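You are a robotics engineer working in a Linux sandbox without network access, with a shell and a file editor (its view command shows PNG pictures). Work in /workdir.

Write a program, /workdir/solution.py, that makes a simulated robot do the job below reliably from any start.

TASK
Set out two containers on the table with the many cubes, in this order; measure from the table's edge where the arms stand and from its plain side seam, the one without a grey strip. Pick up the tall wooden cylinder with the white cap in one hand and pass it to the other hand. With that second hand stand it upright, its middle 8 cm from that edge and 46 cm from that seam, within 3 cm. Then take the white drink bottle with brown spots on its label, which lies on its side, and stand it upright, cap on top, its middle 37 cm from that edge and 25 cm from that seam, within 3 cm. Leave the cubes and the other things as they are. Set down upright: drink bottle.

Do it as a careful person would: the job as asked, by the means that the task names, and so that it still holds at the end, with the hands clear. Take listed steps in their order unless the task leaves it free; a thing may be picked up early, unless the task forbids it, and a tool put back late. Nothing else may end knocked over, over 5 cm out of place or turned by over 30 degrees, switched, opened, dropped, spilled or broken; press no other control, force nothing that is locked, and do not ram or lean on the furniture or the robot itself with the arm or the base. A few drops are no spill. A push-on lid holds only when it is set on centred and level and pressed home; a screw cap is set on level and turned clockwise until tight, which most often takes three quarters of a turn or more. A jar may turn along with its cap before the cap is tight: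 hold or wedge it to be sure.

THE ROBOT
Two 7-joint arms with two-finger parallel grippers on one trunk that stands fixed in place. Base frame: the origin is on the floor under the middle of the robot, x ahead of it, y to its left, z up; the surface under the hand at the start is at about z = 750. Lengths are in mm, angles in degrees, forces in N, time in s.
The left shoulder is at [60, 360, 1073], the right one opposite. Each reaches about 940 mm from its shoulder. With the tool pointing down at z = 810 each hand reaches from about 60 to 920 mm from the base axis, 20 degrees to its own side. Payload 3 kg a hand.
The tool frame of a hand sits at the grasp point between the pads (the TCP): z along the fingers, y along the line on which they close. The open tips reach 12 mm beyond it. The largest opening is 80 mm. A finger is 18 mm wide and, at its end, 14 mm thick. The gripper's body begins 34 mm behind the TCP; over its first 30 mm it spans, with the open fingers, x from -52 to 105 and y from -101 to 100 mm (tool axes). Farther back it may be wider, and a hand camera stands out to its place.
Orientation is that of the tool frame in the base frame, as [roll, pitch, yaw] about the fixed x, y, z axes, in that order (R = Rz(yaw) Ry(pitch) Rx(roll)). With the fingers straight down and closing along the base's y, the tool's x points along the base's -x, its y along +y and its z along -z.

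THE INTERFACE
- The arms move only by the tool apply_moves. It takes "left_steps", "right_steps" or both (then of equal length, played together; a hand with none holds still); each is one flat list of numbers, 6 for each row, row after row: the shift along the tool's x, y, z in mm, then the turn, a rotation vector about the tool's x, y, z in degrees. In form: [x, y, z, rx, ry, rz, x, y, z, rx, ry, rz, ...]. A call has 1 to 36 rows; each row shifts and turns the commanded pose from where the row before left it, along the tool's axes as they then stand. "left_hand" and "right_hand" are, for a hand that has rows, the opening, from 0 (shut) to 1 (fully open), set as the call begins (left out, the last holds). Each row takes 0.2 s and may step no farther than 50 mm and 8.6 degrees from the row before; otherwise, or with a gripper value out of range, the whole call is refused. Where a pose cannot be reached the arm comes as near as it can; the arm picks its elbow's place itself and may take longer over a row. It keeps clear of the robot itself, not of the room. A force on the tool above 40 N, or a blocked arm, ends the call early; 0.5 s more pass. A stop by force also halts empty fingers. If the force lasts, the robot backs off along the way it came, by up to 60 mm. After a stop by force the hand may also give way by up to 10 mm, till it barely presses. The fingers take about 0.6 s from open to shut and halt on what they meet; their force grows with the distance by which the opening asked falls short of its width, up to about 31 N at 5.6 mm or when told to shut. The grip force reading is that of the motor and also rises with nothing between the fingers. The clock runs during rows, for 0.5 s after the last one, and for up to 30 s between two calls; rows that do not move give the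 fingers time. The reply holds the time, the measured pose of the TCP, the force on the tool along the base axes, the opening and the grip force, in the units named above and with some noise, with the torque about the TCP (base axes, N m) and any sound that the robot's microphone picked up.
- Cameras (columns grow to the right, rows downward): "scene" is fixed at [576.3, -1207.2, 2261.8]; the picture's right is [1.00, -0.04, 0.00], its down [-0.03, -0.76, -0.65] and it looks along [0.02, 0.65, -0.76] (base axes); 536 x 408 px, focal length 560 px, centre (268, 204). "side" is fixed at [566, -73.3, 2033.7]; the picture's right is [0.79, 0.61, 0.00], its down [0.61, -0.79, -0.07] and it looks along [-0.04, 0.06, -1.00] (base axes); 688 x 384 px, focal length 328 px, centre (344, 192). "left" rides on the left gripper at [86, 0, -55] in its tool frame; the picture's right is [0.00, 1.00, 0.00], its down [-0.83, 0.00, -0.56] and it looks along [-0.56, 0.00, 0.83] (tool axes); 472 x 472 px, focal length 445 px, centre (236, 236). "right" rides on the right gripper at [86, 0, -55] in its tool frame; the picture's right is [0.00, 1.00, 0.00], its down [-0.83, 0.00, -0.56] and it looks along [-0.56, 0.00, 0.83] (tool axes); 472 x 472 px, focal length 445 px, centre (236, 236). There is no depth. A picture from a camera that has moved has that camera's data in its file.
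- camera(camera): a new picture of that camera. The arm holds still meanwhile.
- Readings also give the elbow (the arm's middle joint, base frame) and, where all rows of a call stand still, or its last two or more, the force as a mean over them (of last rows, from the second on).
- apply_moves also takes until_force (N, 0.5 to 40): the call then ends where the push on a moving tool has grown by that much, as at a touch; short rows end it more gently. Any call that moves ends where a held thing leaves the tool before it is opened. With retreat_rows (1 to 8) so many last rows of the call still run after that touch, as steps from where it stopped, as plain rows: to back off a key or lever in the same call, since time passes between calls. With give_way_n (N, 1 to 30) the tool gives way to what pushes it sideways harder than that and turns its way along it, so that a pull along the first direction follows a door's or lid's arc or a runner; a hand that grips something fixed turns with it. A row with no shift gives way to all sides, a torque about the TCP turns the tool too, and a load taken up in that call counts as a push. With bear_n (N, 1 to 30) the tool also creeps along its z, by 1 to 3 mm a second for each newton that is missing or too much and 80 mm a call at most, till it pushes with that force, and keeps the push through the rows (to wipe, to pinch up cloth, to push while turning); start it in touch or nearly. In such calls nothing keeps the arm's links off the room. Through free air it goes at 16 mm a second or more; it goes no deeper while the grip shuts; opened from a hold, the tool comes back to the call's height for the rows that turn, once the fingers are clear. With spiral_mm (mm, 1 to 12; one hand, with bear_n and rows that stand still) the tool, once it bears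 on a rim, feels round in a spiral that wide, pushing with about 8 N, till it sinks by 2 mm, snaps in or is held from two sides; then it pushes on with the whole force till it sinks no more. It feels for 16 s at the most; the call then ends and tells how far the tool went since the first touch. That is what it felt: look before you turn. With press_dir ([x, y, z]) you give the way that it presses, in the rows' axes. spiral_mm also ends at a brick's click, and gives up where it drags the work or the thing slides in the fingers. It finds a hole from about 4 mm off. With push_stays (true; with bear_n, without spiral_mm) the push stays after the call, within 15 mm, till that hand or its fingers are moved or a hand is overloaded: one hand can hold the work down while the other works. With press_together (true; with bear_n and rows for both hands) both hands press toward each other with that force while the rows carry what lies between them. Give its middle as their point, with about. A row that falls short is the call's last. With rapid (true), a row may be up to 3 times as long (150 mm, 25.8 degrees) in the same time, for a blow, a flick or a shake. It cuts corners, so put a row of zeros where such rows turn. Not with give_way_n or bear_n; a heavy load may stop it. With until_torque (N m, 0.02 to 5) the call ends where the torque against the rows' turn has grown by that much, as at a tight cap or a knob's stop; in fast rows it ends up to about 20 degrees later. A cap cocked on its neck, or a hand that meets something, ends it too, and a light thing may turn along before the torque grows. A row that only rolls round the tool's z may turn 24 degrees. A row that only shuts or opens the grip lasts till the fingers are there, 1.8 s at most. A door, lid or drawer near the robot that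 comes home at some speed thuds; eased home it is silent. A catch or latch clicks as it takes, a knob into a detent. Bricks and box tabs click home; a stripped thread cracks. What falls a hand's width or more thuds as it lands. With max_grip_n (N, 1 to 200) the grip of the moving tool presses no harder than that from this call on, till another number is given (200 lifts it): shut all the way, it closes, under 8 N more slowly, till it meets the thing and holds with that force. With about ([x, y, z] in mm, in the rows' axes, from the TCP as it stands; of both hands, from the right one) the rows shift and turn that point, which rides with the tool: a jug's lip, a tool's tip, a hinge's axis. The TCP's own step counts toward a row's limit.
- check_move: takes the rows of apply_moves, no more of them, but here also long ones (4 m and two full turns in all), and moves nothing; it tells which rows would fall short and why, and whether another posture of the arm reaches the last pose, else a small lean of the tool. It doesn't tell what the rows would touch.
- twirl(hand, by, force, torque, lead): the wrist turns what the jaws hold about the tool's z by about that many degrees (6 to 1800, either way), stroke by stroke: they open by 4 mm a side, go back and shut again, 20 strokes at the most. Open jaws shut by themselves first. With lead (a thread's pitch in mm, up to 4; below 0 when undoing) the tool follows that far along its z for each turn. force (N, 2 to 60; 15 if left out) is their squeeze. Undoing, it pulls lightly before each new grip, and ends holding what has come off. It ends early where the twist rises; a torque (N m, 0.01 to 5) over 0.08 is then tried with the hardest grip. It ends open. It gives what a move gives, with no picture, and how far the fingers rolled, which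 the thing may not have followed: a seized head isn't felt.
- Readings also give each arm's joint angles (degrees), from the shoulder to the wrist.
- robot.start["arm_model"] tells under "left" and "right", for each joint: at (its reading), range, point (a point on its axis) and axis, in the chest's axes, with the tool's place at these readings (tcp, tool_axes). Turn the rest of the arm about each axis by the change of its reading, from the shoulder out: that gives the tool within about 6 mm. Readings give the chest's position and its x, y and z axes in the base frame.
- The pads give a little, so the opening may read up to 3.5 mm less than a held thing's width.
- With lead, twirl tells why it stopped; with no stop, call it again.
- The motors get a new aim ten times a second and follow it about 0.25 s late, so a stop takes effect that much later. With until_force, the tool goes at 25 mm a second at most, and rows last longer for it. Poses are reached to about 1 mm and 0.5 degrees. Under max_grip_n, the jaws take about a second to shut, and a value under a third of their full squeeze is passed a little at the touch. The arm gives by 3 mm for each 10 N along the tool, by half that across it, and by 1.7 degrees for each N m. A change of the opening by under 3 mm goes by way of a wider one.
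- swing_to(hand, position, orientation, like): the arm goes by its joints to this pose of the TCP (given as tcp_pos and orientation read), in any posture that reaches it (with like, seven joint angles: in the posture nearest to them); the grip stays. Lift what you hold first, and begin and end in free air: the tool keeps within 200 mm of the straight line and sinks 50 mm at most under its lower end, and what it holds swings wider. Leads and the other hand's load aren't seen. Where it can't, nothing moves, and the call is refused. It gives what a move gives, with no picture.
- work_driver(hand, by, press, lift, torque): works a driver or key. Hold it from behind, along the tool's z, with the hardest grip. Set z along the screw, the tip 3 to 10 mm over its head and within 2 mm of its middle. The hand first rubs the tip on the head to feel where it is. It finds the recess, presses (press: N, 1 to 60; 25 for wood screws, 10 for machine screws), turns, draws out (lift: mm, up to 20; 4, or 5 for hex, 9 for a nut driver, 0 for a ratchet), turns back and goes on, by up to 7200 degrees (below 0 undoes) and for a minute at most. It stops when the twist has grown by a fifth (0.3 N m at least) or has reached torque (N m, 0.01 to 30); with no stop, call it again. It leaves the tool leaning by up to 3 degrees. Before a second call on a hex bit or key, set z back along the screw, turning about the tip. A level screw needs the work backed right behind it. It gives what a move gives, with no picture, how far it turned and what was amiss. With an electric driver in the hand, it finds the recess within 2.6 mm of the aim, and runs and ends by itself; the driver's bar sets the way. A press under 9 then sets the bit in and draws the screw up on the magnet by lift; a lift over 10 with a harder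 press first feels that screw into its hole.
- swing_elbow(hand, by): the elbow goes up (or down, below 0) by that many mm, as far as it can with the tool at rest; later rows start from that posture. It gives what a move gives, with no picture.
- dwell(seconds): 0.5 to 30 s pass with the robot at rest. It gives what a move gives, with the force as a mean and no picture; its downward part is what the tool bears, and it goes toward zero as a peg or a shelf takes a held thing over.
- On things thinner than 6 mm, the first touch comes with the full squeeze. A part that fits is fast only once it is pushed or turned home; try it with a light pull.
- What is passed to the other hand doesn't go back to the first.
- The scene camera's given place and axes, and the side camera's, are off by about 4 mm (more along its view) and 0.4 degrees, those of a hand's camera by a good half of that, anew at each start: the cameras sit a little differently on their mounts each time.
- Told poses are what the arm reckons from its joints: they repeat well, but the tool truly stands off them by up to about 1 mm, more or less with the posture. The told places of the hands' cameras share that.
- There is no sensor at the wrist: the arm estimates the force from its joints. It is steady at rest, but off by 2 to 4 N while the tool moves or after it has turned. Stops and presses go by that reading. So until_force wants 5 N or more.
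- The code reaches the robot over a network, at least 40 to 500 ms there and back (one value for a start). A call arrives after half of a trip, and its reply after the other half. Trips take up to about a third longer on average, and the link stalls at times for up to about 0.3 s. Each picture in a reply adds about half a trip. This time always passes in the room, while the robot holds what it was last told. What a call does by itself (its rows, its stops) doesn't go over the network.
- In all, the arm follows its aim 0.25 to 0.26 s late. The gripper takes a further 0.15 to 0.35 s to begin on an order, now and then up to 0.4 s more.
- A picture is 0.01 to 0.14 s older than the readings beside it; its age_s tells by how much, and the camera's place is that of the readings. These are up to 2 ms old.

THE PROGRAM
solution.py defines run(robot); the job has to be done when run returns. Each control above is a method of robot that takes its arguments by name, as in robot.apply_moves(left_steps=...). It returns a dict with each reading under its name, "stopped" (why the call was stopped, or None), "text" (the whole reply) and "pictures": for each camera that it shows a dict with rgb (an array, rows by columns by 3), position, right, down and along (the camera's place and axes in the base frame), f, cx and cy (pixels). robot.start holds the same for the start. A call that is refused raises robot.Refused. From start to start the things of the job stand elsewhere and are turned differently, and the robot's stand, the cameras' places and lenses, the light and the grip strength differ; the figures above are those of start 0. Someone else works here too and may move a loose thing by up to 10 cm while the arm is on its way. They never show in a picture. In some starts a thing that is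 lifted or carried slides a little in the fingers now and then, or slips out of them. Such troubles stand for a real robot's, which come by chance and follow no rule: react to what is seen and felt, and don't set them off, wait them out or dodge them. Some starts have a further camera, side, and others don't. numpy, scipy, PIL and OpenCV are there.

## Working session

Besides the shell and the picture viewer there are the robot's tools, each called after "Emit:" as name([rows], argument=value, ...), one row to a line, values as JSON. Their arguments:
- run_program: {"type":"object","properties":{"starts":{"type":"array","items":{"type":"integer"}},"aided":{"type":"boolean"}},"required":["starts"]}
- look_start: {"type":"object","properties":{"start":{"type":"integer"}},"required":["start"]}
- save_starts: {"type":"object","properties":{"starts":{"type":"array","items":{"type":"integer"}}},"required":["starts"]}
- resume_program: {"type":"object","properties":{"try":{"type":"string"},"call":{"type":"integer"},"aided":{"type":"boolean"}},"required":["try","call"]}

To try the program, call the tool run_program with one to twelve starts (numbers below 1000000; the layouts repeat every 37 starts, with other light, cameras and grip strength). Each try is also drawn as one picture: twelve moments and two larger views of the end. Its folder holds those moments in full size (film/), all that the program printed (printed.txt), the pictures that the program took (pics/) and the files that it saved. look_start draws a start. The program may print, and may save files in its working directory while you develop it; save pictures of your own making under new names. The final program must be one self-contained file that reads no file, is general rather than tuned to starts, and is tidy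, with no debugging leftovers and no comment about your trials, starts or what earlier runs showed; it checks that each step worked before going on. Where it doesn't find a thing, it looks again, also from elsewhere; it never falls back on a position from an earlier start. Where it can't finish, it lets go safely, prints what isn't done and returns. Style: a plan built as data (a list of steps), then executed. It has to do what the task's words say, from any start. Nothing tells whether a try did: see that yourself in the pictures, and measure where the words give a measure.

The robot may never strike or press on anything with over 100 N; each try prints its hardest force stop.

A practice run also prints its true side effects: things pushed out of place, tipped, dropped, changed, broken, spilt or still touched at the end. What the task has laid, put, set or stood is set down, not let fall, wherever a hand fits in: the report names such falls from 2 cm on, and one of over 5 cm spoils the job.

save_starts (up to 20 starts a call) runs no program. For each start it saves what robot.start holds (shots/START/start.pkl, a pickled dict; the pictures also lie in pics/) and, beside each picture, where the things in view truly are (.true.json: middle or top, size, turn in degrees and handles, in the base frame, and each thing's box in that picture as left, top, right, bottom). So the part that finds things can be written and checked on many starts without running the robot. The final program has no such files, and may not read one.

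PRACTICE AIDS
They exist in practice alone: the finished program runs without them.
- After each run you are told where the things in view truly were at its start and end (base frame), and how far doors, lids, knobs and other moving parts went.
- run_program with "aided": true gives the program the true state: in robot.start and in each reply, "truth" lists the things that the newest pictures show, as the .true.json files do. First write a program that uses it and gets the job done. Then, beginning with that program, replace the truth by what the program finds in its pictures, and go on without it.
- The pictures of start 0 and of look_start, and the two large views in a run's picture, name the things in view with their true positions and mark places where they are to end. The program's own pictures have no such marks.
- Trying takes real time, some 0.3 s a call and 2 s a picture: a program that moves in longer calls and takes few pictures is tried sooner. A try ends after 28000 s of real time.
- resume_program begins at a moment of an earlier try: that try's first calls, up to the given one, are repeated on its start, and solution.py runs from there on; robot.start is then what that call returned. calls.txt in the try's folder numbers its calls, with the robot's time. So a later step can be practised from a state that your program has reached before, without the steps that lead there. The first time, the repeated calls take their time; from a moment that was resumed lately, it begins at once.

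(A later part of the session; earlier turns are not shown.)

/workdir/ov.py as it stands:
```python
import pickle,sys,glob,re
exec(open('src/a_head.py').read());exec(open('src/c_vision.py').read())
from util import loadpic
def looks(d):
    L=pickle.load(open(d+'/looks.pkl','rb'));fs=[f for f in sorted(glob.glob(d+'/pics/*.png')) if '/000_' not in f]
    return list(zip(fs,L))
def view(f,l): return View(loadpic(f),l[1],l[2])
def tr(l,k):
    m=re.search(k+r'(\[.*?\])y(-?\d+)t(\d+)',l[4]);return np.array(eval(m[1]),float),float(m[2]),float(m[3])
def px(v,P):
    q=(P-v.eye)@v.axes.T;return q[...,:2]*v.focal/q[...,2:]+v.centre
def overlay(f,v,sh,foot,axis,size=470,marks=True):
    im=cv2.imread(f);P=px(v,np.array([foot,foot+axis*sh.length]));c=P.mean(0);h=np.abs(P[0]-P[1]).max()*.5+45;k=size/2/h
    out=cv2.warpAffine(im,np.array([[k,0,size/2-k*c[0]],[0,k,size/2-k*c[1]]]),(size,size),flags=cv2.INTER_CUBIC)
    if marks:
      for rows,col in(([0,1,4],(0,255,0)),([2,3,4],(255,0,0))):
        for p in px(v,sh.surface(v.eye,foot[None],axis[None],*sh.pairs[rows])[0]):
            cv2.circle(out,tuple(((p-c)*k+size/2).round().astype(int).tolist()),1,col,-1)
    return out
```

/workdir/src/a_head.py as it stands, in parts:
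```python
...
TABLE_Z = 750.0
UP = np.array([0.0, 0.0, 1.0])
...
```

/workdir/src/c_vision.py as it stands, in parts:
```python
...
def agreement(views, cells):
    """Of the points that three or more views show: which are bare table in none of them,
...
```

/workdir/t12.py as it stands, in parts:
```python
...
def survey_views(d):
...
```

Emit:
run_program(starts=[100,101,102,103,104,105,106,107,108,109,110,111], aided=true)

```text
start 100: the program ran to its end; ended at 194 s after 102 calls; force stops 0; side effects: none; picture: runs/013_start100/film.png
truly, at the start (base frame, mm): wooden cylinder middle [888.0, -8.0, 868.0], turned -167.0 degrees; middle table top [680.0, 100.0, 750.0], turned 90.0 degrees; hazelnut drink bottle middle [414.0, -57.0, 779.0], turned -129.0 degrees; glue bottle middle [570.0, 211.0, 774.0], turned -88.0 degrees; cube middle [590.0, 103.0, 787.0], turned 148.0 degrees; cube middle [560.0, 319.0, 787.0], turned 113.0 degrees; toy rolling pin middle [427.0, 267.0, 770.0], turned -21.0 degrees; rolling pin handle middle [427.0, 267.0, 770.0], turned to 0.0 degrees (shut 0.0, open 360.0); cube middle [553.0, 121.0, 762.0], turned 132.0 degrees; cube middle [612.0, -287.0, 762.0], turned 139.0 degrees; cube middle [527.0, 312.0, 762.0], turned 105.0 degrees; nozzle cap middle [667.0, 214.0, 773.0], turned -88.0 degrees; cube middle [561.0, 319.0, 762.0], turned 104.0 degrees; cube middle [591.0, 101.0, 762.0], turned 103.0 degrees; cube middle [553.0, -220.0, 762.0], turned 108.0 degrees; cube middle [422.0, 93.0, 762.0], turned 147.0 degrees
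truly, at the end (base frame, mm): wooden cylinder middle [326.0, 152.0, 868.0], turned -143.0 degrees; middle table top [680.0, 100.0, 750.0], turned 90.0 degrees; hazelnut drink bottle middle [613.0, -54.0, 831.0], turned -84.0 degrees; white cylinder cap middle [326.0, 152.0, 977.0], turned -143.0 degrees; yellow spindle middle [557.0, 430.0, 811.0], turned 90.0 degrees
truly, parts that move: rolling pin handle turns from 0 (shut) to 360 (open) degrees: 0 at the start, 0 to 0 on the way, 0 at the end
Done: both containers stand at their places.

start 101: the program ran to its end; ended at 232 s after 125 calls; force stops 0; side effects: none; picture: runs/013_start101/film.png
truly, at the start (base frame, mm): wooden cylinder middle [944.0, -135.0, 868.0], turned -39.0 degrees; middle table top [680.0, 0.0, 750.0], turned 90.0 degrees; hazelnut drink bottle middle [414.0, -157.0, 779.0], turned -129.0 degrees; glue bottle middle [570.0, 111.0, 774.0], turned -88.0 degrees; cube middle [560.0, 218.0, 787.0], turned 113.0 degrees; cube middle [590.0, 3.0, 787.0], turned 148.0 degrees; toy rolling pin middle [427.0, 167.0, 770.0], turned -21.0 degrees; rolling pin handle middle [427.0, 167.0, 770.0], turned to 0.0 degrees (shut 0.0, open 360.0); cube middle [553.0, 20.0, 762.0], turned 132.0 degrees; cube middle [527.0, 212.0, 762.0], turned 105.0 degrees; bottle cap middle [473.0, -206.0, 778.0], turned -129.0 degrees; cube middle [561.0, 218.0, 762.0], turned 104.0 degrees; nozzle cap middle [667.0, 114.0, 773.0], turned -88.0 degrees; cube middle [591.0, 1.0, 762.0], turned 103.0 degrees; cube middle [422.0, -7.0, 762.0], turned 147.0 degrees; cube middle [444.0, -270.0, 762.0], turned 141.0 degrees
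truly, at the end (base frame, mm): wooden cylinder middle [327.0, 63.0, 868.0], turned -23.0 degrees; middle table top [680.0, 0.0, 750.0], turned 90.0 degrees; hazelnut drink bottle middle [618.0, -149.0, 831.0], turned -85.0 degrees; white cylinder cap middle [327.0, 63.0, 977.0], turned -23.0 degrees
truly, parts that move: rolling pin handle turns from 0 (shut) to 360 (open) degrees: 0 at the start, 0 to 0 on the way, 0 at the end
pass the cylinder to the other hand: the cylinder slipped out of the hand
Done: both containers stand at their places.

start 102: the program ran to its end; ended at 188 s after 100 calls; force stops 0; side effects: none; picture: runs/013_start102/film.png
truly, at the start (base frame, mm): wooden cylinder middle [915.0, -82.0, 868.0], turned -176.0 degrees; middle table top [680.0, 50.0, 750.0], turned 90.0 degrees; hazelnut drink bottle middle [414.0, -107.0, 779.0], turned -129.0 degrees; cube middle [560.0, 269.0, 787.0], turned 113.0 degrees; glue bottle middle [570.0, 161.0, 774.0], turned -88.0 degrees; cube middle [561.0, 269.0, 762.0], turned 104.0 degrees; cube middle [527.0, 262.0, 762.0], turned 105.0 degrees; yellow spindle middle [557.0, 380.0, 811.0], turned 90.0 degrees; cube middle [604.0, 276.0, 762.0], turned 87.0 degrees; cube middle [553.0, -270.0, 762.0], turned 108.0 degrees; nozzle cap middle [667.0, 164.0, 773.0], turned -88.0 degrees; rolling pin handle middle [427.0, 217.0, 770.0], turned to 0.0 degrees (shut 0.0, open 360.0); toy rolling pin middle [427.0, 217.0, 770.0], turned -21.0 degrees; cube middle [590.0, 53.0, 787.0], turned 148.0 degrees; cube middle [612.0, -337.0, 762.0], turned 139.0 degrees; bottle cap middle [800.0, 321.0, 907.0], turned 65.0 degrees
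truly, at the end (base frame, mm): wooden cylinder middle [328.0, 113.0, 868.0], turned -157.0 degrees; middle table top [680.0, 50.0, 750.0], turned 90.0 degrees; hazelnut drink bottle middle [619.0, -96.0, 831.0], turned -85.0 degrees; white cylinder cap middle [328.0, 113.0, 977.0], turned -157.0 degrees; yellow spindle middle [557.0, 380.0, 811.0], turned 90.0 degrees
truly, parts that move: rolling pin handle turns from 0 (shut) to 360 (open) degrees: 0 at the start, 0 to 0 on the way, 0 at the end
Done: both containers stand at their places.

start 103: the program ran to its end; ended at 180 s after 102 calls; force stops 0; side effects: none; picture: runs/013_start103/film.png
truly, at the start (base frame, mm): wooden cylinder middle [843.0, -70.0, 868.0], turned -78.0 degrees; middle table top [680.0, 50.0, 750.0], turned 90.0 degrees; hazelnut drink bottle middle [414.0, -107.0, 779.0], turned -129.0 degrees; bottle cap middle [800.0, 321.0, 907.0], turned 65.0 degrees; nozzle cap middle [667.0, 164.0, 773.0], turned -88.0 degrees; cube middle [590.0, 53.0, 787.0], turned 148.0 degrees; glue bottle middle [570.0, 161.0, 774.0], turned -88.0 degrees; cube middle [560.0, 268.0, 787.0], turned 113.0 degrees; white cylinder cap middle [843.0, -70.0, 977.0], turned -78.0 degrees; cleaner bottle middle [744.0, 78.0, 773.0], turned -63.0 degrees; cube middle [591.0, 51.0, 762.0], turned 103.0 degrees; cube middle [553.0, -270.0, 762.0], turned 108.0 degrees; cube middle [553.0, 70.0, 762.0], turned 132.0 degrees; cube middle [685.0, 254.0, 762.0], turned 104.0 degrees; cube middle [612.0, -337.0, 762.0], turned 139.0 degrees; cube middle [604.0, 276.0, 762.0], turned 87.0 degrees
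truly, at the end (base frame, mm): wooden cylinder middle [321.0, 112.0, 868.0], turned -68.0 degrees; middle table top [680.0, 50.0, 750.0], turned 90.0 degrees; hazelnut drink bottle middle [608.0, -97.0, 831.0], turned -85.0 degrees; white cylinder cap middle [321.0, 112.0, 977.0], turned -68.0 degrees; yellow spindle middle [557.0, 380.0, 811.0], turned 90.0 degrees
truly, parts that move: rolling pin handle turns from 0 (shut) to 360 (open) degrees: 0 at the start, 0 to 0 on the way, 0 at the end
Done: both containers stand at their places.

start 104: the program ran to its end; ended at 214 s after 103 calls; force stops 0; side effects: none; picture: runs/013_start104/film.png
truly, at the start (base frame, mm): wooden cylinder middle [662.0, -109.0, 868.0], turned 174.0 degrees; middle table top [680.0, 100.0, 750.0], turned 90.0 degrees; hazelnut drink bottle middle [414.0, -57.0, 779.0], turned -129.0 degrees; white cylinder cap middle [662.0, -109.0, 977.0], turned 174.0 degrees; bottle cap middle [800.0, 371.0, 907.0], turned 65.0 degrees; nozzle cap middle [667.0, 214.0, 773.0], turned -88.0 degrees; glue bottle middle [570.0, 211.0, 774.0], turned -88.0 degrees; cube middle [590.0, 103.0, 787.0], turned 148.0 degrees; cube middle [560.0, 319.0, 787.0], turned 113.0 degrees; cube middle [685.0, 304.0, 762.0], turned 105.0 degrees; cube middle [604.0, 326.0, 762.0], turned 87.0 degrees; cube middle [591.0, 101.0, 762.0], turned 103.0 degrees; cube middle [553.0, 121.0, 762.0], turned 132.0 degrees; cleaner bottle middle [744.0, 128.0, 773.0], turned -63.0 degrees; cube middle [553.0, -220.0, 762.0], turned 108.0 degrees; cube middle [561.0, 319.0, 762.0], turned 104.0 degrees
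truly, at the end (base frame, mm): wooden cylinder middle [320.0, 156.0, 868.0], turned 173.0 degrees; middle table top [680.0, 100.0, 750.0], turned 90.0 degrees; hazelnut drink bottle middle [611.0, -53.0, 831.0], turned -74.0 degrees; white cylinder cap middle [320.0, 156.0, 977.0], turned 173.0 degrees; yellow spindle middle [557.0, 430.0, 811.0], turned 90.0 degrees
truly, parts that move: rolling pin handle turns from 0 (shut) to 360 (open) degrees: 0 at the start, 0 to 0 on the way, 0 at the end
Done: both containers stand at their places.

start 105: the program ran to its end; ended at 183 s after 104 calls; force stops 0; side effects: none; picture: runs/013_start105/film.png
truly, at the start (base frame, mm): wooden cylinder middle [816.0, -27.0, 868.0], turned -89.0 degrees; middle table top [680.0, 150.0, 750.0], turned 90.0 degrees; hazelnut drink bottle middle [414.0, -7.0, 779.0], turned -129.0 degrees; glue bottle middle [570.0, 261.0, 774.0], turned -88.0 degrees; cube middle [590.0, 153.0, 787.0], turned 148.0 degrees; cube middle [560.0, 368.0, 787.0], turned 113.0 degrees; cube middle [553.0, 170.0, 762.0], turned 132.0 degrees; nozzle cap middle [667.0, 264.0, 773.0], turned -88.0 degrees; cube middle [591.0, 151.0, 762.0], turned 103.0 degrees; cube middle [527.0, 362.0, 762.0], turned 105.0 degrees; cube middle [561.0, 368.0, 762.0], turned 104.0 degrees; bottle cap middle [473.0, -56.0, 778.0], turned -129.0 degrees; white cylinder cap middle [816.0, -27.0, 977.0], turned -89.0 degrees; toy rolling pin middle [427.0, 317.0, 770.0], turned -21.0 degrees; rolling pin handle middle [427.0, 317.0, 770.0], turned to 0.0 degrees (shut 0.0, open 360.0); cube middle [553.0, -170.0, 762.0], turned 108.0 degrees
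truly, at the end (base frame, mm): wooden cylinder middle [330.0, 212.0, 868.0], turned -83.0 degrees; middle table top [680.0, 150.0, 750.0], turned 90.0 degrees; hazelnut drink bottle middle [619.0, 1.0, 831.0], turned -75.0 degrees; white cylinder cap middle [330.0, 212.0, 977.0], turned -83.0 degrees; yellow spindle middle [557.0, 480.0, 811.0], turned 90.0 degrees
truly, parts that move: rolling pin handle turns from 0 (shut) to 360 (open) degrees: 0 at the start, 0 to 0 on the way, 0 at the end
Done: both containers stand at their places.

start 106: the program ran to its end; ended at 179 s after 100 calls; force stops 0; side effects: none; picture: runs/013_start106/film.png
truly, at the start (base frame, mm): wooden cylinder middle [927.0, -78.0, 868.0], turned 77.0 degrees; middle table top [680.0, 100.0, 750.0], turned 90.0 degrees; hazelnut drink bottle middle [414.0, -57.0, 779.0], turned -129.0 degrees; cube middle [590.0, 103.0, 787.0], turned 148.0 degrees; glue bottle middle [570.0, 211.0, 774.0], turned -88.0 degrees; cube middle [553.0, 120.0, 762.0], turned 132.0 degrees; cube middle [560.0, 318.0, 787.0], turned 113.0 degrees; nozzle cap middle [667.0, 214.0, 773.0], turned -88.0 degrees; cube middle [591.0, 101.0, 762.0], turned 103.0 degrees; cube middle [527.0, 312.0, 762.0], turned 105.0 degrees; cube middle [561.0, 318.0, 762.0], turned 104.0 degrees; toy rolling pin middle [427.0, 267.0, 770.0], turned -21.0 degrees; rolling pin handle middle [427.0, 267.0, 770.0], turned to 0.0 degrees (shut 0.0, open 360.0); bottle cap middle [473.0, -106.0, 778.0], turned -129.0 degrees; cube middle [604.0, 326.0, 762.0], turned 87.0 degrees; cube middle [422.0, 93.0, 762.0], turned 147.0 degrees
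truly, at the end (base frame, mm): wooden cylinder middle [325.0, 165.0, 868.0], turned 96.0 degrees; middle table top [680.0, 100.0, 750.0], turned 90.0 degrees; hazelnut drink bottle middle [611.0, -52.0, 831.0], turned -85.0 degrees; white cylinder cap middle [325.0, 165.0, 977.0], turned 96.0 degrees; yellow spindle middle [557.0, 430.0, 811.0], turned 90.0 degrees
truly, parts that move: rolling pin handle turns from 0 (shut) to 360 (open) degrees: 0 at the start, 0 to 0 on the way, 0 at the end
Done: both containers stand at their places.

start 107: the program ran to its end; ended at 201 s after 98 calls; force stops 0; side effects: none; picture: runs/013_start107/film.png
truly, at the start (base frame, mm): wooden cylinder middle [623.0, -33.0, 868.0], turned -54.0 degrees; middle table top [680.0, 100.0, 750.0], turned 90.0 degrees; hazelnut drink bottle middle [414.0, -57.0, 779.0], turned -129.0 degrees; white cylinder cap middle [623.0, -33.0, 977.0], turned -54.0 degrees; cube middle [553.0, -220.0, 762.0], turned 108.0 degrees; cube middle [612.0, -287.0, 762.0], turned 139.0 degrees; glue bottle middle [570.0, 211.0, 774.0], turned -88.0 degrees; nozzle cap middle [667.0, 214.0, 773.0], turned -88.0 degrees; cube middle [590.0, 103.0, 787.0], turned 148.0 degrees; bottle cap middle [800.0, 371.0, 907.0], turned 65.0 degrees; cube middle [560.0, 319.0, 787.0], turned 113.0 degrees; cube middle [444.0, -170.0, 762.0], turned 141.0 degrees; cube middle [553.0, 121.0, 762.0], turned 132.0 degrees; cube middle [604.0, 326.0, 762.0], turned 87.0 degrees; cube middle [591.0, 101.0, 762.0], turned 103.0 degrees; cube middle [561.0, 319.0, 762.0], turned 104.0 degrees
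truly, at the end (base frame, mm): wooden cylinder middle [320.0, 164.0, 868.0], turned -63.0 degrees; middle table top [680.0, 100.0, 750.0], turned 90.0 degrees; hazelnut drink bottle middle [614.0, -46.0, 831.0], turned -85.0 degrees; white cylinder cap middle [320.0, 164.0, 977.0], turned -63.0 degrees; yellow spindle middle [557.0, 430.0, 811.0], turned 90.0 degrees
truly, parts that move: rolling pin handle turns from 0 (shut) to 360 (open) degrees: 0 at the start, 0 to 0 on the way, 0 at the end
Done: both containers stand at their places.

start 108: the program ran to its end; ended at 179 s after 100 calls; force stops 0; side effects: none; picture: runs/013_start108/film.png
truly, at the start (base frame, mm): wooden cylinder middle [836.0, -52.0, 868.0], turned 56.0 degrees; middle table top [680.0, 100.0, 750.0], turned 90.0 degrees; hazelnut drink bottle middle [414.0, -57.0, 779.0], turned -129.0 degrees; cube middle [553.0, -220.0, 762.0], turned 108.0 degrees; bottle cap middle [473.0, -106.0, 778.0], turned -129.0 degrees; cube middle [517.0, -94.0, 762.0], turned 96.0 degrees; cube middle [612.0, -287.0, 762.0], turned 139.0 degrees; cube middle [444.0, -170.0, 762.0], turned 141.0 degrees; white cylinder cap middle [836.0, -52.0, 977.0], turned 56.0 degrees; cube middle [715.0, -240.0, 762.0], turned 154.0 degrees; cube middle [720.0, -126.0, 762.0], turned 97.0 degrees; bottle cap middle [800.0, 371.0, 907.0], turned 65.0 degrees; cube middle [560.0, 319.0, 787.0], turned 113.0 degrees; plain wooden block middle [788.0, -198.0, 767.0], turned 119.0 degrees; cube middle [376.0, -275.0, 762.0], turned 123.0 degrees; cube middle [779.0, -257.0, 762.0], turned 152.0 degrees
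truly, at the end (base frame, mm): wooden cylinder middle [325.0, 158.0, 868.0], turned 68.0 degrees; middle table top [680.0, 100.0, 750.0], turned 90.0 degrees; hazelnut drink bottle middle [615.0, -53.0, 831.0], turned -85.0 degrees; white cylinder cap middle [325.0, 158.0, 977.0], turned 68.0 degrees; yellow spindle middle [557.0, 430.0, 811.0], turned 90.0 degrees
truly, parts that move: rolling pin handle turns from 0 (shut) to 360 (open) degrees: 0 at the start, 0 to 0 on the way, 0 at the end
Done: both containers stand at their places.

start 109: the program ran to its end; ended at 184 s after 98 calls; force stops 0; side effects: none; picture: runs/013_start109/film.png
truly, at the start (base frame, mm): wooden cylinder middle [934.0, -102.0, 868.0], turned 136.0 degrees; middle table top [680.0, 0.0, 750.0], turned 90.0 degrees; hazelnut drink bottle middle [414.0, -157.0, 779.0], turned -129.0 degrees; cube middle [612.0, -387.0, 762.0], turned 139.0 degrees; cube middle [553.0, -320.0, 762.0], turned 108.0 degrees; cube middle [444.0, -270.0, 762.0], turned 141.0 degrees; cube middle [715.0, -341.0, 762.0], turned 154.0 degrees; glue bottle middle [570.0, 111.0, 774.0], turned -88.0 degrees; bottle cap middle [473.0, -206.0, 778.0], turned -129.0 degrees; cube middle [590.0, 3.0, 787.0], turned 148.0 degrees; cube middle [376.0, -375.0, 762.0], turned 123.0 degrees; cube middle [560.0, 218.0, 787.0], turned 113.0 degrees; cube middle [517.0, -194.0, 762.0], turned 96.0 degrees; cube middle [553.0, 20.0, 762.0], turned 132.0 degrees; toy rolling pin middle [427.0, 167.0, 770.0], turned -21.0 degrees; rolling pin handle middle [427.0, 167.0, 770.0], turned to 0.0 degrees (shut 0.0, open 360.0)
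truly, at the end (base frame, mm): wooden cylinder middle [326.0, 57.0, 868.0], turned 149.0 degrees; middle table top [680.0, 0.0, 750.0], turned 90.0 degrees; hazelnut drink bottle middle [616.0, -152.0, 831.0], turned -95.0 degrees; white cylinder cap middle [326.0, 57.0, 977.0], turned 149.0 degrees
truly, parts that move: rolling pin handle turns from 0 (shut) to 360 (open) degrees: 0 at the start, 0 to 0 on the way, 0 at the end
Done: both containers stand at their places.

start 110: the program ran to its end; ended at 180 s after 98 calls; force stops 0; side effects: none; picture: runs/013_start110/film.png
truly, at the start (base frame, mm): wooden cylinder middle [942.0, -112.0, 868.0], turned -1.0 degrees; middle table top [680.0, 0.0, 750.0], turned 90.0 degrees; hazelnut drink bottle middle [414.0, -157.0, 779.0], turned -129.0 degrees; cube middle [444.0, -270.0, 762.0], turned 141.0 degrees; bottle cap middle [473.0, -206.0, 778.0], turned -129.0 degrees; cube middle [376.0, -375.0, 762.0], turned 123.0 degrees; cube middle [553.0, -320.0, 762.0], turned 108.0 degrees; cube middle [560.0, 218.0, 787.0], turned 113.0 degrees; bottle cap middle [800.0, 271.0, 907.0], turned 65.0 degrees; cube middle [317.0, -356.0, 762.0], turned 117.0 degrees; cube middle [517.0, -194.0, 762.0], turned 96.0 degrees; yellow spindle middle [557.0, 330.0, 811.0], turned 90.0 degrees; glue bottle middle [570.0, 111.0, 774.0], turned -88.0 degrees; cube middle [347.0, -193.0, 762.0], turned 130.0 degrees; cube middle [297.0, -234.0, 762.0], turned 145.0 degrees; cube middle [561.0, 218.0, 762.0], turned 104.0 degrees
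truly, at the end (base frame, mm): wooden cylinder middle [326.0, 52.0, 868.0], turned 29.0 degrees; middle table top [680.0, 0.0, 750.0], turned 90.0 degrees; hazelnut drink bottle middle [617.0, -156.0, 831.0], turned -95.0 degrees; white cylinder cap middle [326.0, 52.0, 977.0], turned 29.0 degrees
truly, parts that move: rolling pin handle turns from 0 (shut) to 360 (open) degrees: 0 at the start, 0 to 0 on the way, 0 at the end
Done: both containers stand at their places.

start 111: the program ran to its end; ended at 200 s after 99 calls; force stops 0; side effects: none; picture: runs/013_start111/film.png
truly, at the start (base frame, mm): wooden cylinder middle [657.0, -54.0, 868.0], turned -150.0 degrees; middle table top [680.0, 100.0, 750.0], turned 90.0 degrees; hazelnut drink bottle middle [414.0, -57.0, 779.0], turned -129.0 degrees; glue bottle middle [570.0, 211.0, 774.0], turned -88.0 degrees; toy rolling pin middle [427.0, 267.0, 770.0], turned -21.0 degrees; rolling pin handle middle [427.0, 267.0, 770.0], turned to 0.0 degrees (shut 0.0, open 360.0); white cylinder cap middle [657.0, -54.0, 977.0], turned -150.0 degrees; cube middle [560.0, 319.0, 787.0], turned 113.0 degrees; cube middle [590.0, 103.0, 787.0], turned 148.0 degrees; cube middle [553.0, 121.0, 762.0], turned 132.0 degrees; cube middle [527.0, 312.0, 762.0], turned 105.0 degrees; cube middle [422.0, 93.0, 762.0], turned 147.0 degrees; cube middle [561.0, 319.0, 762.0], turned 104.0 degrees; cube middle [591.0, 101.0, 762.0], turned 103.0 degrees; cube middle [612.0, -287.0, 762.0], turned 139.0 degrees; cube middle [439.0, 42.0, 762.0], turned 148.0 degrees
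truly, at the end (base frame, mm): wooden cylinder middle [328.0, 157.0, 868.0], turned -152.0 degrees; middle table top [680.0, 100.0, 750.0], turned 90.0 degrees; hazelnut drink bottle middle [617.0, -54.0, 831.0], turned -85.0 degrees; white cylinder cap middle [328.0, 157.0, 977.0], turned -152.0 degrees; yellow spindle middle [557.0, 430.0, 811.0], turned 90.0 degrees
truly, parts that move: rolling pin handle turns from 0 (shut) to 360 (open) degrees: 0 at the start, 0 to 0 on the way, 0 at the end
Done: both containers stand at their places.
```

```bash
cd /workdir; sed -n '/== pick up the cylinder/,/== stand the cylinder/p' runs/013_start101/log.txt | sed 's/ h\[[^]]*\]y-129t90//' | cut -c1-260; grep -h "TALL\|SETBACK" runs/013_*/log.txt | cut -c1-150
```

```text
== pick up the cylinder 23.6 cpu 14
route 1 ends [201, 95]
   swing l 36.6 [380, 430, 1220] q [1, -42, -9, 134, -6, 88, -6] dq 0 w 80.1 w[944, -135, 868]y-39t0 
route 1 ends [96, 256]
   swing r 39.9 [546, -354, 1161] q [-1, -21, -2, 132, 13, 57, -28] dq 1 w 80.1 w[944, -135, 868]y-39t0 
   swing r 41.5 [660, -299, 1070] q [6, 0, -1, 128, 28, 27, -47] dq 3 w 80.1 w[944, -135, 868]y-39t0 
look right eye [572, -349, 1073] along [0.79, 0.45, -0.43]
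FIND wood sc 0.95 mid [947.4, -132.0, 870.0] axis [0.0, 0.0, 1.0] tilt 0.0
route 1 ends [256, 97]
   swing r 44.8 [700, -266, 1013] q [5, 13, 0, 118, 62, 35, -22] dq 1 w 80.1 w[944, -135, 868]y-39t0 
   swing r 46.5 [754, -233, 975] q [0, 26, 5, 108, 96, 42, 3] dq 0 w 80.1 w[944, -135, 868]y-39t0 
   swing r 48.2 [822, -237, 950] q [-5, 39, 10, 98, 128, 49, 28] dq 2 w 80.1 w[944, -135, 868]y-39t0 
look right eye [787, -267, 1040] along [0.59, 0.5, -0.63]
FOLLOW right cylinder sc 0.94 mid [945.4, -134.7, 870.0] axis [0.0, 0.0, 1.0] tilt 0.0 apart 3.4 | w[944, -135, 868]y-39t0
   rows r 50.4 [898, -176, 942] q [3, 54, 8, 74, 126, 40, 35]  w 80.1 w[944, -135, 868]y-39t0 
look right eye [862, -205, 1031] along [0.59, 0.5, -0.63]
FOLLOW right cylinder sc 0.73 mid [943.1, -136.9, 870.0] axis [0.0, 0.0, 1.0] tilt 0.0 apart 3.2 | w[944, -135, 868]y-39t0
   rows r 52.8 [896, -175, 940] q [3, 53, 9, 74, 127, 40, 34]  w 80.1 w[944, -135, 868]y-39t0 
   rows r 56.0 [941, -138, 936] q [8, 67, 7, 51, 122, 33, 44]  w 80.1 w[944, -135, 868]y-39t0 
   rows r 58.0 [941, -138, 936] q [8, 67, 7, 51, 122, 33, 44]  w 50.6 w[944, -135, 868]y-39t0 
   rows r 60.5 [941, -137, 1056] q [9, 56, 6, 55, 114, 29, 54]  w 53.5 w[947, -137, 881]y-40t0 
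== pass the cylinder to the other hand 60.5 cpu 17
route 1 ends [52, 53]
SETBACK the cylinder slipped out of the hand
   SETBACK in call the cylinder slipped out of the hand
   swing r 61.7 [938, -136, 1055] q [9, 55, 7, 56, 114, 30, 54] dq 41 w 0.0 w[948, -138, 868]y-40t0 stopped (right hand): the held thing left the tool; the commanded pose is now the measured
   dwell r 64.4 [939, -135, 1056] q [9, 56, 7, 56, 114, 29, 54]  w 0.0 w[947, -138, 868]y-40t0 
   rows r 66.1 [939, -135, 1055] q [9, 56, 7, 56, 114, 29, 54]  w 80.1 w[947, -138, 868]y-40t0 
   rows r 68.2 [871, -193, 1064] q [0, 37, 10, 85, 122, 38, 41]  w 80.1 w[947, -138, 868]y-40t0 
   rows r 69.5 [871, -193, 1149] q [1, 32, 10, 83, 114, 33, 52]  w 80.1 w[947, -138, 868]y-40t0 
recovered
route 1 ends [68, 219]
   swing r 73.1 [788, -38, 1103] q [19, 30, 1, 86, 68, 40, 62] dq 2 w 80.1 w[947, -138, 868]y-40t0 
   swing r 75.1 [697, 28, 1056] q [38, 27, -10, 89, 22, 47, 71] dq 3 w 80.1 w[947, -138, 868]y-40t0 
   swing r 77.0 [653, 33, 1070] q [58, 25, -22, 91, -24, 56, 80] dq 2 w 80.1 w[947, -138, 868]y-40t0 
look right eye [565, 84, 1073] along [0.78, -0.46, -0.42]
FIND wood sc 0.96 mid [951.3, -139.4, 870.0] axis [0.0, 0.0, 1.0] tilt 0.0
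route 1 ends [222, 91]
   swing r 80.8 [677, -32, 970] q [38, 32, -16, 91, 23, 58, 68] dq 1 w 80.1 w[947, -138, 868]y-40t0 
   swing r 83.0 [747, -98, 943] q [21, 38, -12, 90, 71, 60, 55] dq 0 w 80.1 w[947, -138, 868]y-40t0 
   swing r 85.0 [847, -264, 950] q [1, 45, -4, 90, 117, 62, 42] dq 2 w 80.1 w[947, -138, 868]y-40t0 
look right eye [817, -300, 1039] along [0.5, 0.59, -0.63]
FOLLOW right cylinder sc 0.94 mid [948.2, -137.1, 870.0] axis [0.0, 0.0, 1.0] tilt 0.0 apart 3.9 | w[947, -138, 868]y-40t0
   rows r 87.3 [907, -184, 942] q [7, 57, -2, 68, 117, 52, 48]  w 80.1 w[947, -138, 868]y-40t0 
look right eye [877, -221, 1031] along [0.5, 0.59, -0.63]
FOLLOW right cylinder sc 0.71 mid [946.7, -139.7, 870.0] axis [0.0, 0.0, 1.0] tilt 0.0 apart 2.9 | w[947, -138, 868]y-40t0
   rows r 89.0 [907, -187, 941] q [6, 57, -2, 68, 117, 52, 48]  w 80.1 w[947, -138, 868]y-40t0 
   rows r 92.1 [946, -141, 937] q [10, 72, -4, 44, 114, 45, 58]  w 80.1 w[947, -138, 868]y-40t0 
   rows r 93.9 [946, -141, 937] q [10, 72, -3, 44, 114, 45, 58]  w 51.5 w[948, -138, 868]y-40t0 
   rows r 96.2 [946, -140, 1056] q [13, 60, -7, 51, 110, 44, 67]  w 51.5 w[948, -138, 987]y-40t0 
route 1 ends [51, 53]
   swing r 98.5 [764, -45, 1073] q [17, 30, -2, 96, 108, 58, 52] dq 0 w 51.5 w[765, -44, 1001]y-24t2 
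   swing r 100.8 [470, -3, 1057] q [19, 0, 5, 141, 106, 71, 38] dq 2 w 51.5 w[470, 0, 985]y-4t0 
route 1 ends [95, 120]
   swing l 103.5 [494, 361, 1203] q [-8, -16, 6, 114, 3, 92, -44] dq 0 w 80.1 w[470, 0, 985]y-4t0 
   swing l 105.3 [593, 280, 1136] q [-15, 11, 20, 94, 12, 97, -83] dq 1 w 80.1 w[470, 0, 985]y-4t0 
   swing l 107.1 [667, 233, 1092] q [-25, 38, 36, 74, 20, 102, -121] dq 0 w 80.1 w[470, 0, 985]y-4t0 
look left eye [730, 307, 1062] along [-0.64, -0.76, -0.11]
FOLLOW left cylinder sc 0.91 mid [470.2, -2.9, 986.6] axis [-0.003, 0.002, 1.0] tilt 0.2 apart 4.3 | w[470, 0, 985]y-4t0
route 1 ends [120, 82]
   swing l 109.8 [610, 180, 1089] q [-26, 28, 34, 92, 37, 98, -83] dq 0 w 80.1 w[470, 0, 985]y-4t0 
   swing l 111.6 [558, 151, 1076] q [-26, 19, 31, 110, 54, 94, -44] dq 1 w 80.1 w[470, 0, 985]y-4t0 
   swing l 113.4 [513, 143, 1053] q [-26, 10, 29, 128, 71, 90, -6] dq 1 w 80.1 w[470, 0, 985]y-4t0 
   swing l 115.2 [471, 160, 1019] q [-27, 1, 27, 147, 87, 86, 33] dq 1 w 80.1 w[470, 0, 985]y-4t0 
   rows l 116.9 [470, 59, 1009] q [-18, 5, 34, 144, 99, 76, 31]  w 80.1 w[470, 0, 985]y-4t0 
   rows l 120.0 [469, 0, 1005] q [-13, 9, 37, 140, 105, 69, 30]  w 80.1 w[470, 0, 985]y-4t0 
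   rows l 122.1 [470, 0, 1005] q [-13, 9, 37, 140, 105, 69, 30]  w 51.5 w[470, 0, 985]y-4t0 
   rows r 123.4 [470, -4, 1057] q [19, 0, 5, 141, 106, 71, 38]  w 80.1 w[470, -1, 985]y-4t0 
   rows r 125.9 [470, -133, 1068] q [9, -7, -5, 147, 90, 83, 40]  w 80.1 w[470, 0, 985]y-4t0 
== stand the cylinder at its place 125.9 cpu 22
TALL [([558, 432, 887], 36)]
TALL [([791, 277, 899], 36), ([557, 333, 889], 34)]
SETBACK the cylinder slipped out of the hand
   SETBACK in call the cylinder slipped out of the hand
TALL [([785, 319, 902], 33), ([555, 378, 902], 33)]
TALL [([783, 324, 899], 36), ([552, 384, 901], 34)]
TALL [([796, 377, 883], 40), ([556, 435, 889], 34)]
TALL [([785, 421, 901], 34), ([557, 476, 901], 34)]
TALL [([773, 362, 902], 33), ([555, 435, 899], 36)]
TALL [([771, 360, 902], 33), ([554, 430, 900], 35)]
TALL [([794, 375, 886], 37), ([558, 434, 890], 33)]
TALL [([793, 269, 896], 39), ([558, 329, 890], 33)]
TALL [([795, 270, 887], 36), ([559, 329, 889], 34)]
TALL [([560, 434, 890], 33)]
```

View /workdir/runs/013_start101/film.png

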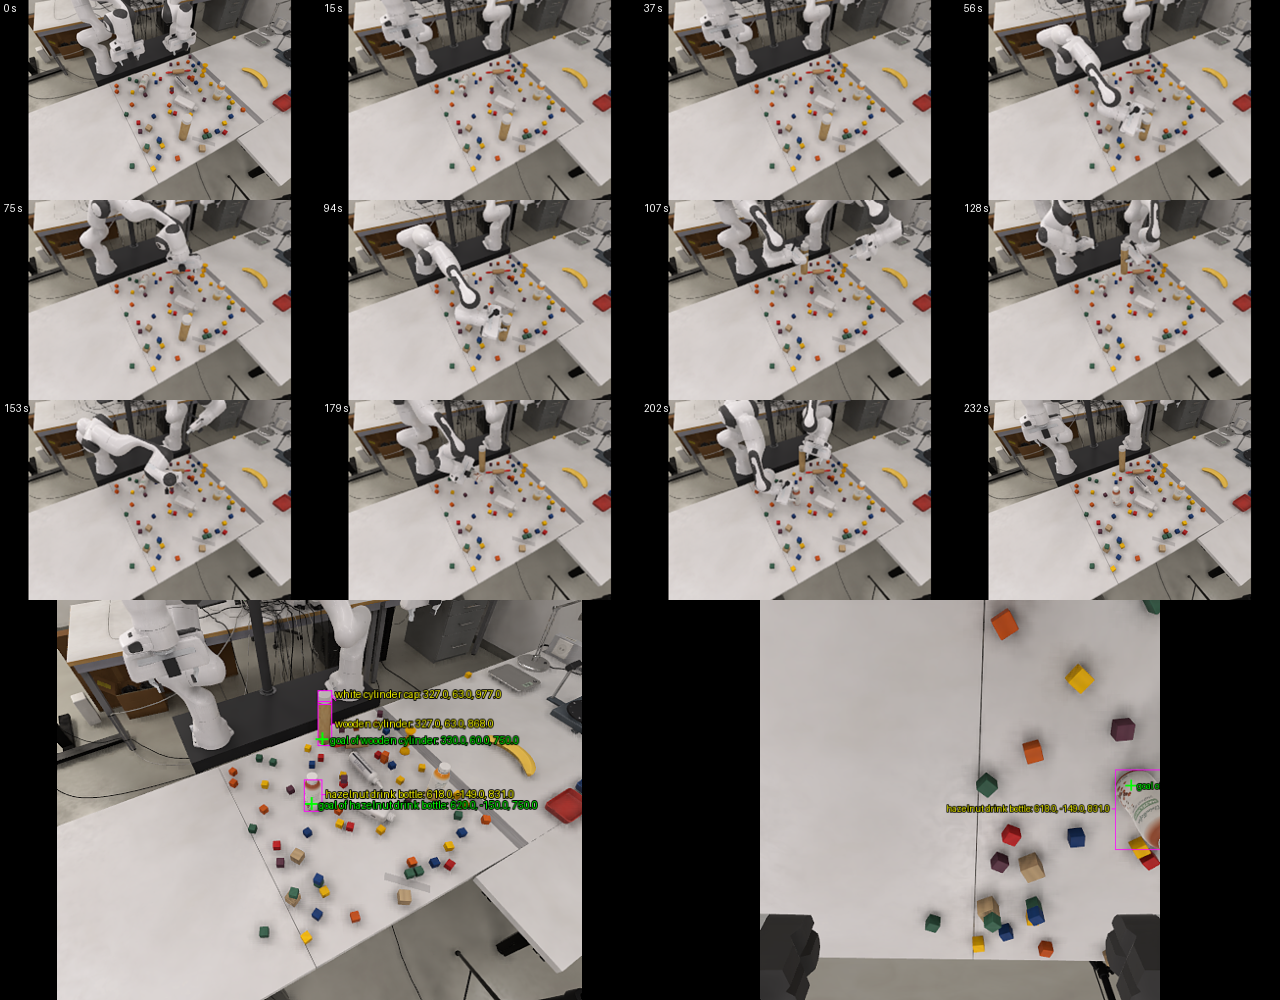

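```bash
cd /workdir; cat > t17.py <<'EOF'
from t12 import *
rows=[]
for s in (100,111,106,108):
    d=f'runs/013_start{s}';vs=survey_views(d);L=looks(d)[1:6];row=[]
    for (f,l),v in zip(L,vs):
        c=px(v,np.array([800,371,830.]));im=cv2.imread(f)
        if not (0<c[0]<472 and 0<c[1]<472): continue
        M=np.array([[1.5,0,90-1.5*c[0]],[0,1.5,90-1.5*c[1]]])
        a=cv2.warpAffine(im,M,(180,180));b=cv2.warpAffine(np.dstack([(v.maps['light']<-0.1)*120,v.maps['coloured']*255,v.maps['coloured']*255]).astype('u1'),M,(180,180))
        row+= [a,b]
    row+=[np.zeros((180,180,3),'u1')]*(8-len(row))
    rows.append(np.hstack(row[:8]))
cv2.imwrite('v/mango.png',np.vstack(rows))
EOF
python t17.py
```

```text
(no output)
```

View /workdir/v/mango.png

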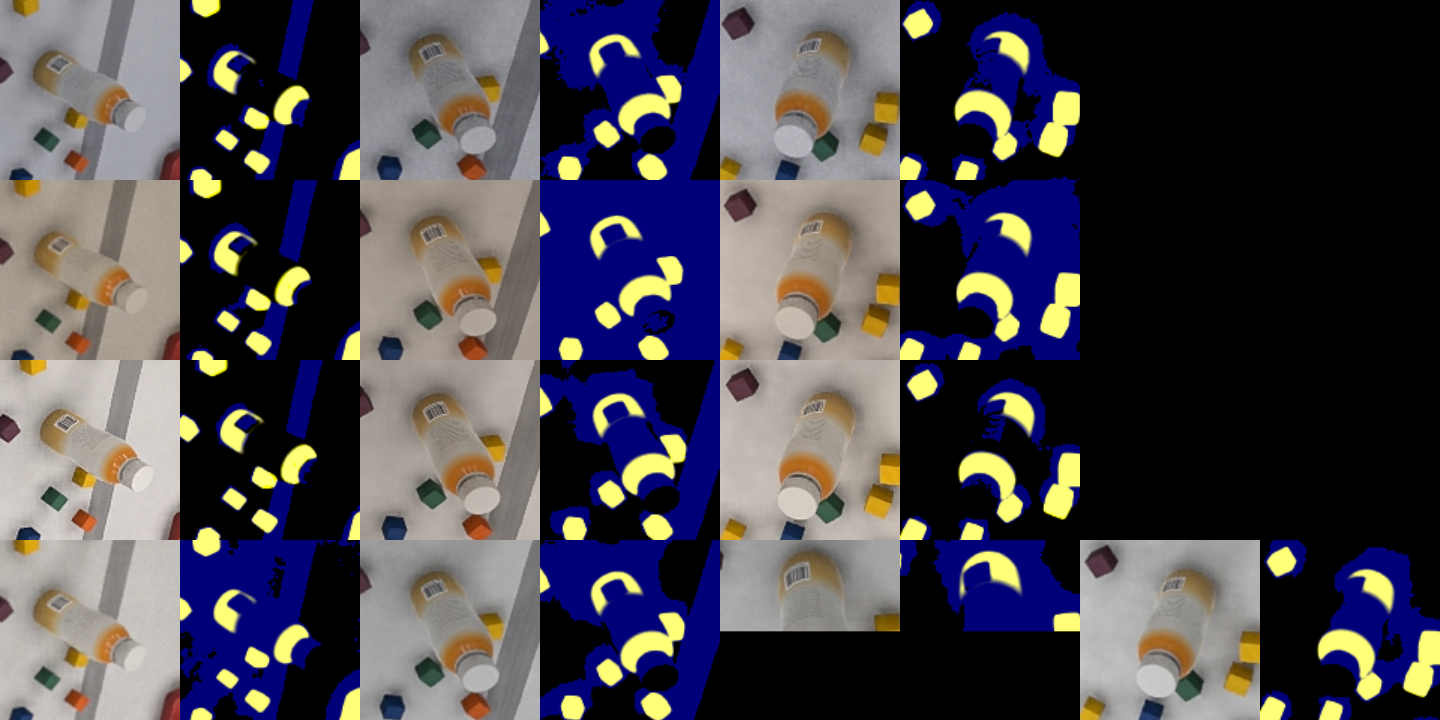

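```bash
cd /workdir; cat > t18.py <<'EOF'
from t12 import *
cells = np.stack(np.meshgrid(np.arange(150, 1150, 7.0), np.arange(-900, 900, 7.0), [TABLE_Z]), -1)[:, :, 0]
H=np.arange(92,260,7)
for d in sorted(glob.glob('runs/01[123]*')):
    vs=survey_views(d)
    A=np.stack([agreement(vs,cells+h*UP)[1] for h in H],-1)
    lab,n=ndimage.label(A,np.ones((3,3,3)))
    oy=float(re.search(r'CORNER \[[\d.]+, (-?[\d.]+)',open(d+'/log.txt').read())[1])+300
    out=[]
    for k in range(1,n+1):
        i,j,h=np.nonzero(lab==k);p=cells[i,j].mean(0)
        out.append((len(i),int(p[0]),int(p[1]-oy),int(H[h.min()]),int(H[h.max()])))
    print(d[5:],sorted(out)[::-1][:6])
EOF
python t18.py
```

```text
011_start0 [(159, 556, 435, 92, 134), (93, 792, 378, 92, 134), (8, 398, 100, 211, 218), (4, 846, -67, 197, 197), (4, 832, 58, 218, 218)]
011_start14 [(174, 560, 434, 92, 141), (112, 797, 377, 92, 148)]
012_start0 [(162, 555, 435, 92, 134), (92, 793, 378, 92, 134), (8, 398, 100, 211, 218), (4, 846, -67, 197, 197), (4, 832, 58, 218, 218), (4, 398, 107, 197, 197)]
012_start1 [(183, 553, 420, 92, 148), (82, 785, 368, 106, 155), (10, 422, 247, 92, 92)]
012_start13 [(181, 561, 432, 92, 141), (116, 798, 375, 92, 141), (4, 405, 97, 232, 232)]
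012_start14 [(172, 560, 434, 92, 141), (109, 796, 377, 92, 148)]
012_start16 [(171, 557, 432, 92, 134), (102, 794, 371, 92, 134), (4, 398, 94, 225, 225)]
012_start6 [(166, 556, 436, 92, 134), (98, 789, 377, 92, 141), (12, 398, 100, 204, 218), (8, 829, 58, 218, 225)]
013_start100 [(173, 557, 435, 92, 134), (106, 794, 376, 92, 141), (4, 398, 102, 211, 211)]
013_start101 [(197, 556, 430, 92, 141), (110, 791, 373, 92, 148), (8, 398, 98, 211, 218)]
013_start102 [(184, 554, 425, 92, 148), (67, 785, 367, 99, 141)]
013_start103 [(173, 552, 429, 92, 141), (105, 788, 372, 92, 148), (4, 419, 256, 92, 92), (4, 391, 95, 218, 218)]
013_start104 [(168, 556, 435, 92, 134), (101, 795, 377, 92, 134), (10, 841, -65, 204, 211), (8, 398, 99, 218, 225)]
013_start105 [(186, 556, 425, 92, 148), (65, 785, 367, 99, 141)]
013_start106 [(196, 555, 431, 92, 148), (112, 790, 374, 92, 148), (4, 398, 95, 225, 225)]
013_start107 [(194, 554, 427, 92, 141), (108, 786, 369, 99, 148), (6, 419, 246, 92, 92), (4, 839, -71, 211, 211)]
013_start108 [(157, 557, 434, 92, 134), (106, 794, 376, 92, 134), (4, 832, 57, 225, 225), (4, 398, 99, 211, 211)]
013_start109 [(181, 557, 430, 92, 141), (111, 792, 371, 92, 141), (8, 398, 101, 204, 211), (4, 398, 94, 225, 225)]
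013_start110 [(184, 559, 432, 92, 141), (108, 795, 373, 92, 141), (4, 398, 96, 218, 218)]
013_start111 [(184, 559, 434, 92, 141), (111, 796, 378, 92, 141), (8, 850, -67, 197, 204), (8, 405, 100, 225, 232), (4, 832, 58, 225, 225), (4, 398, 100, 211, 211)]
```

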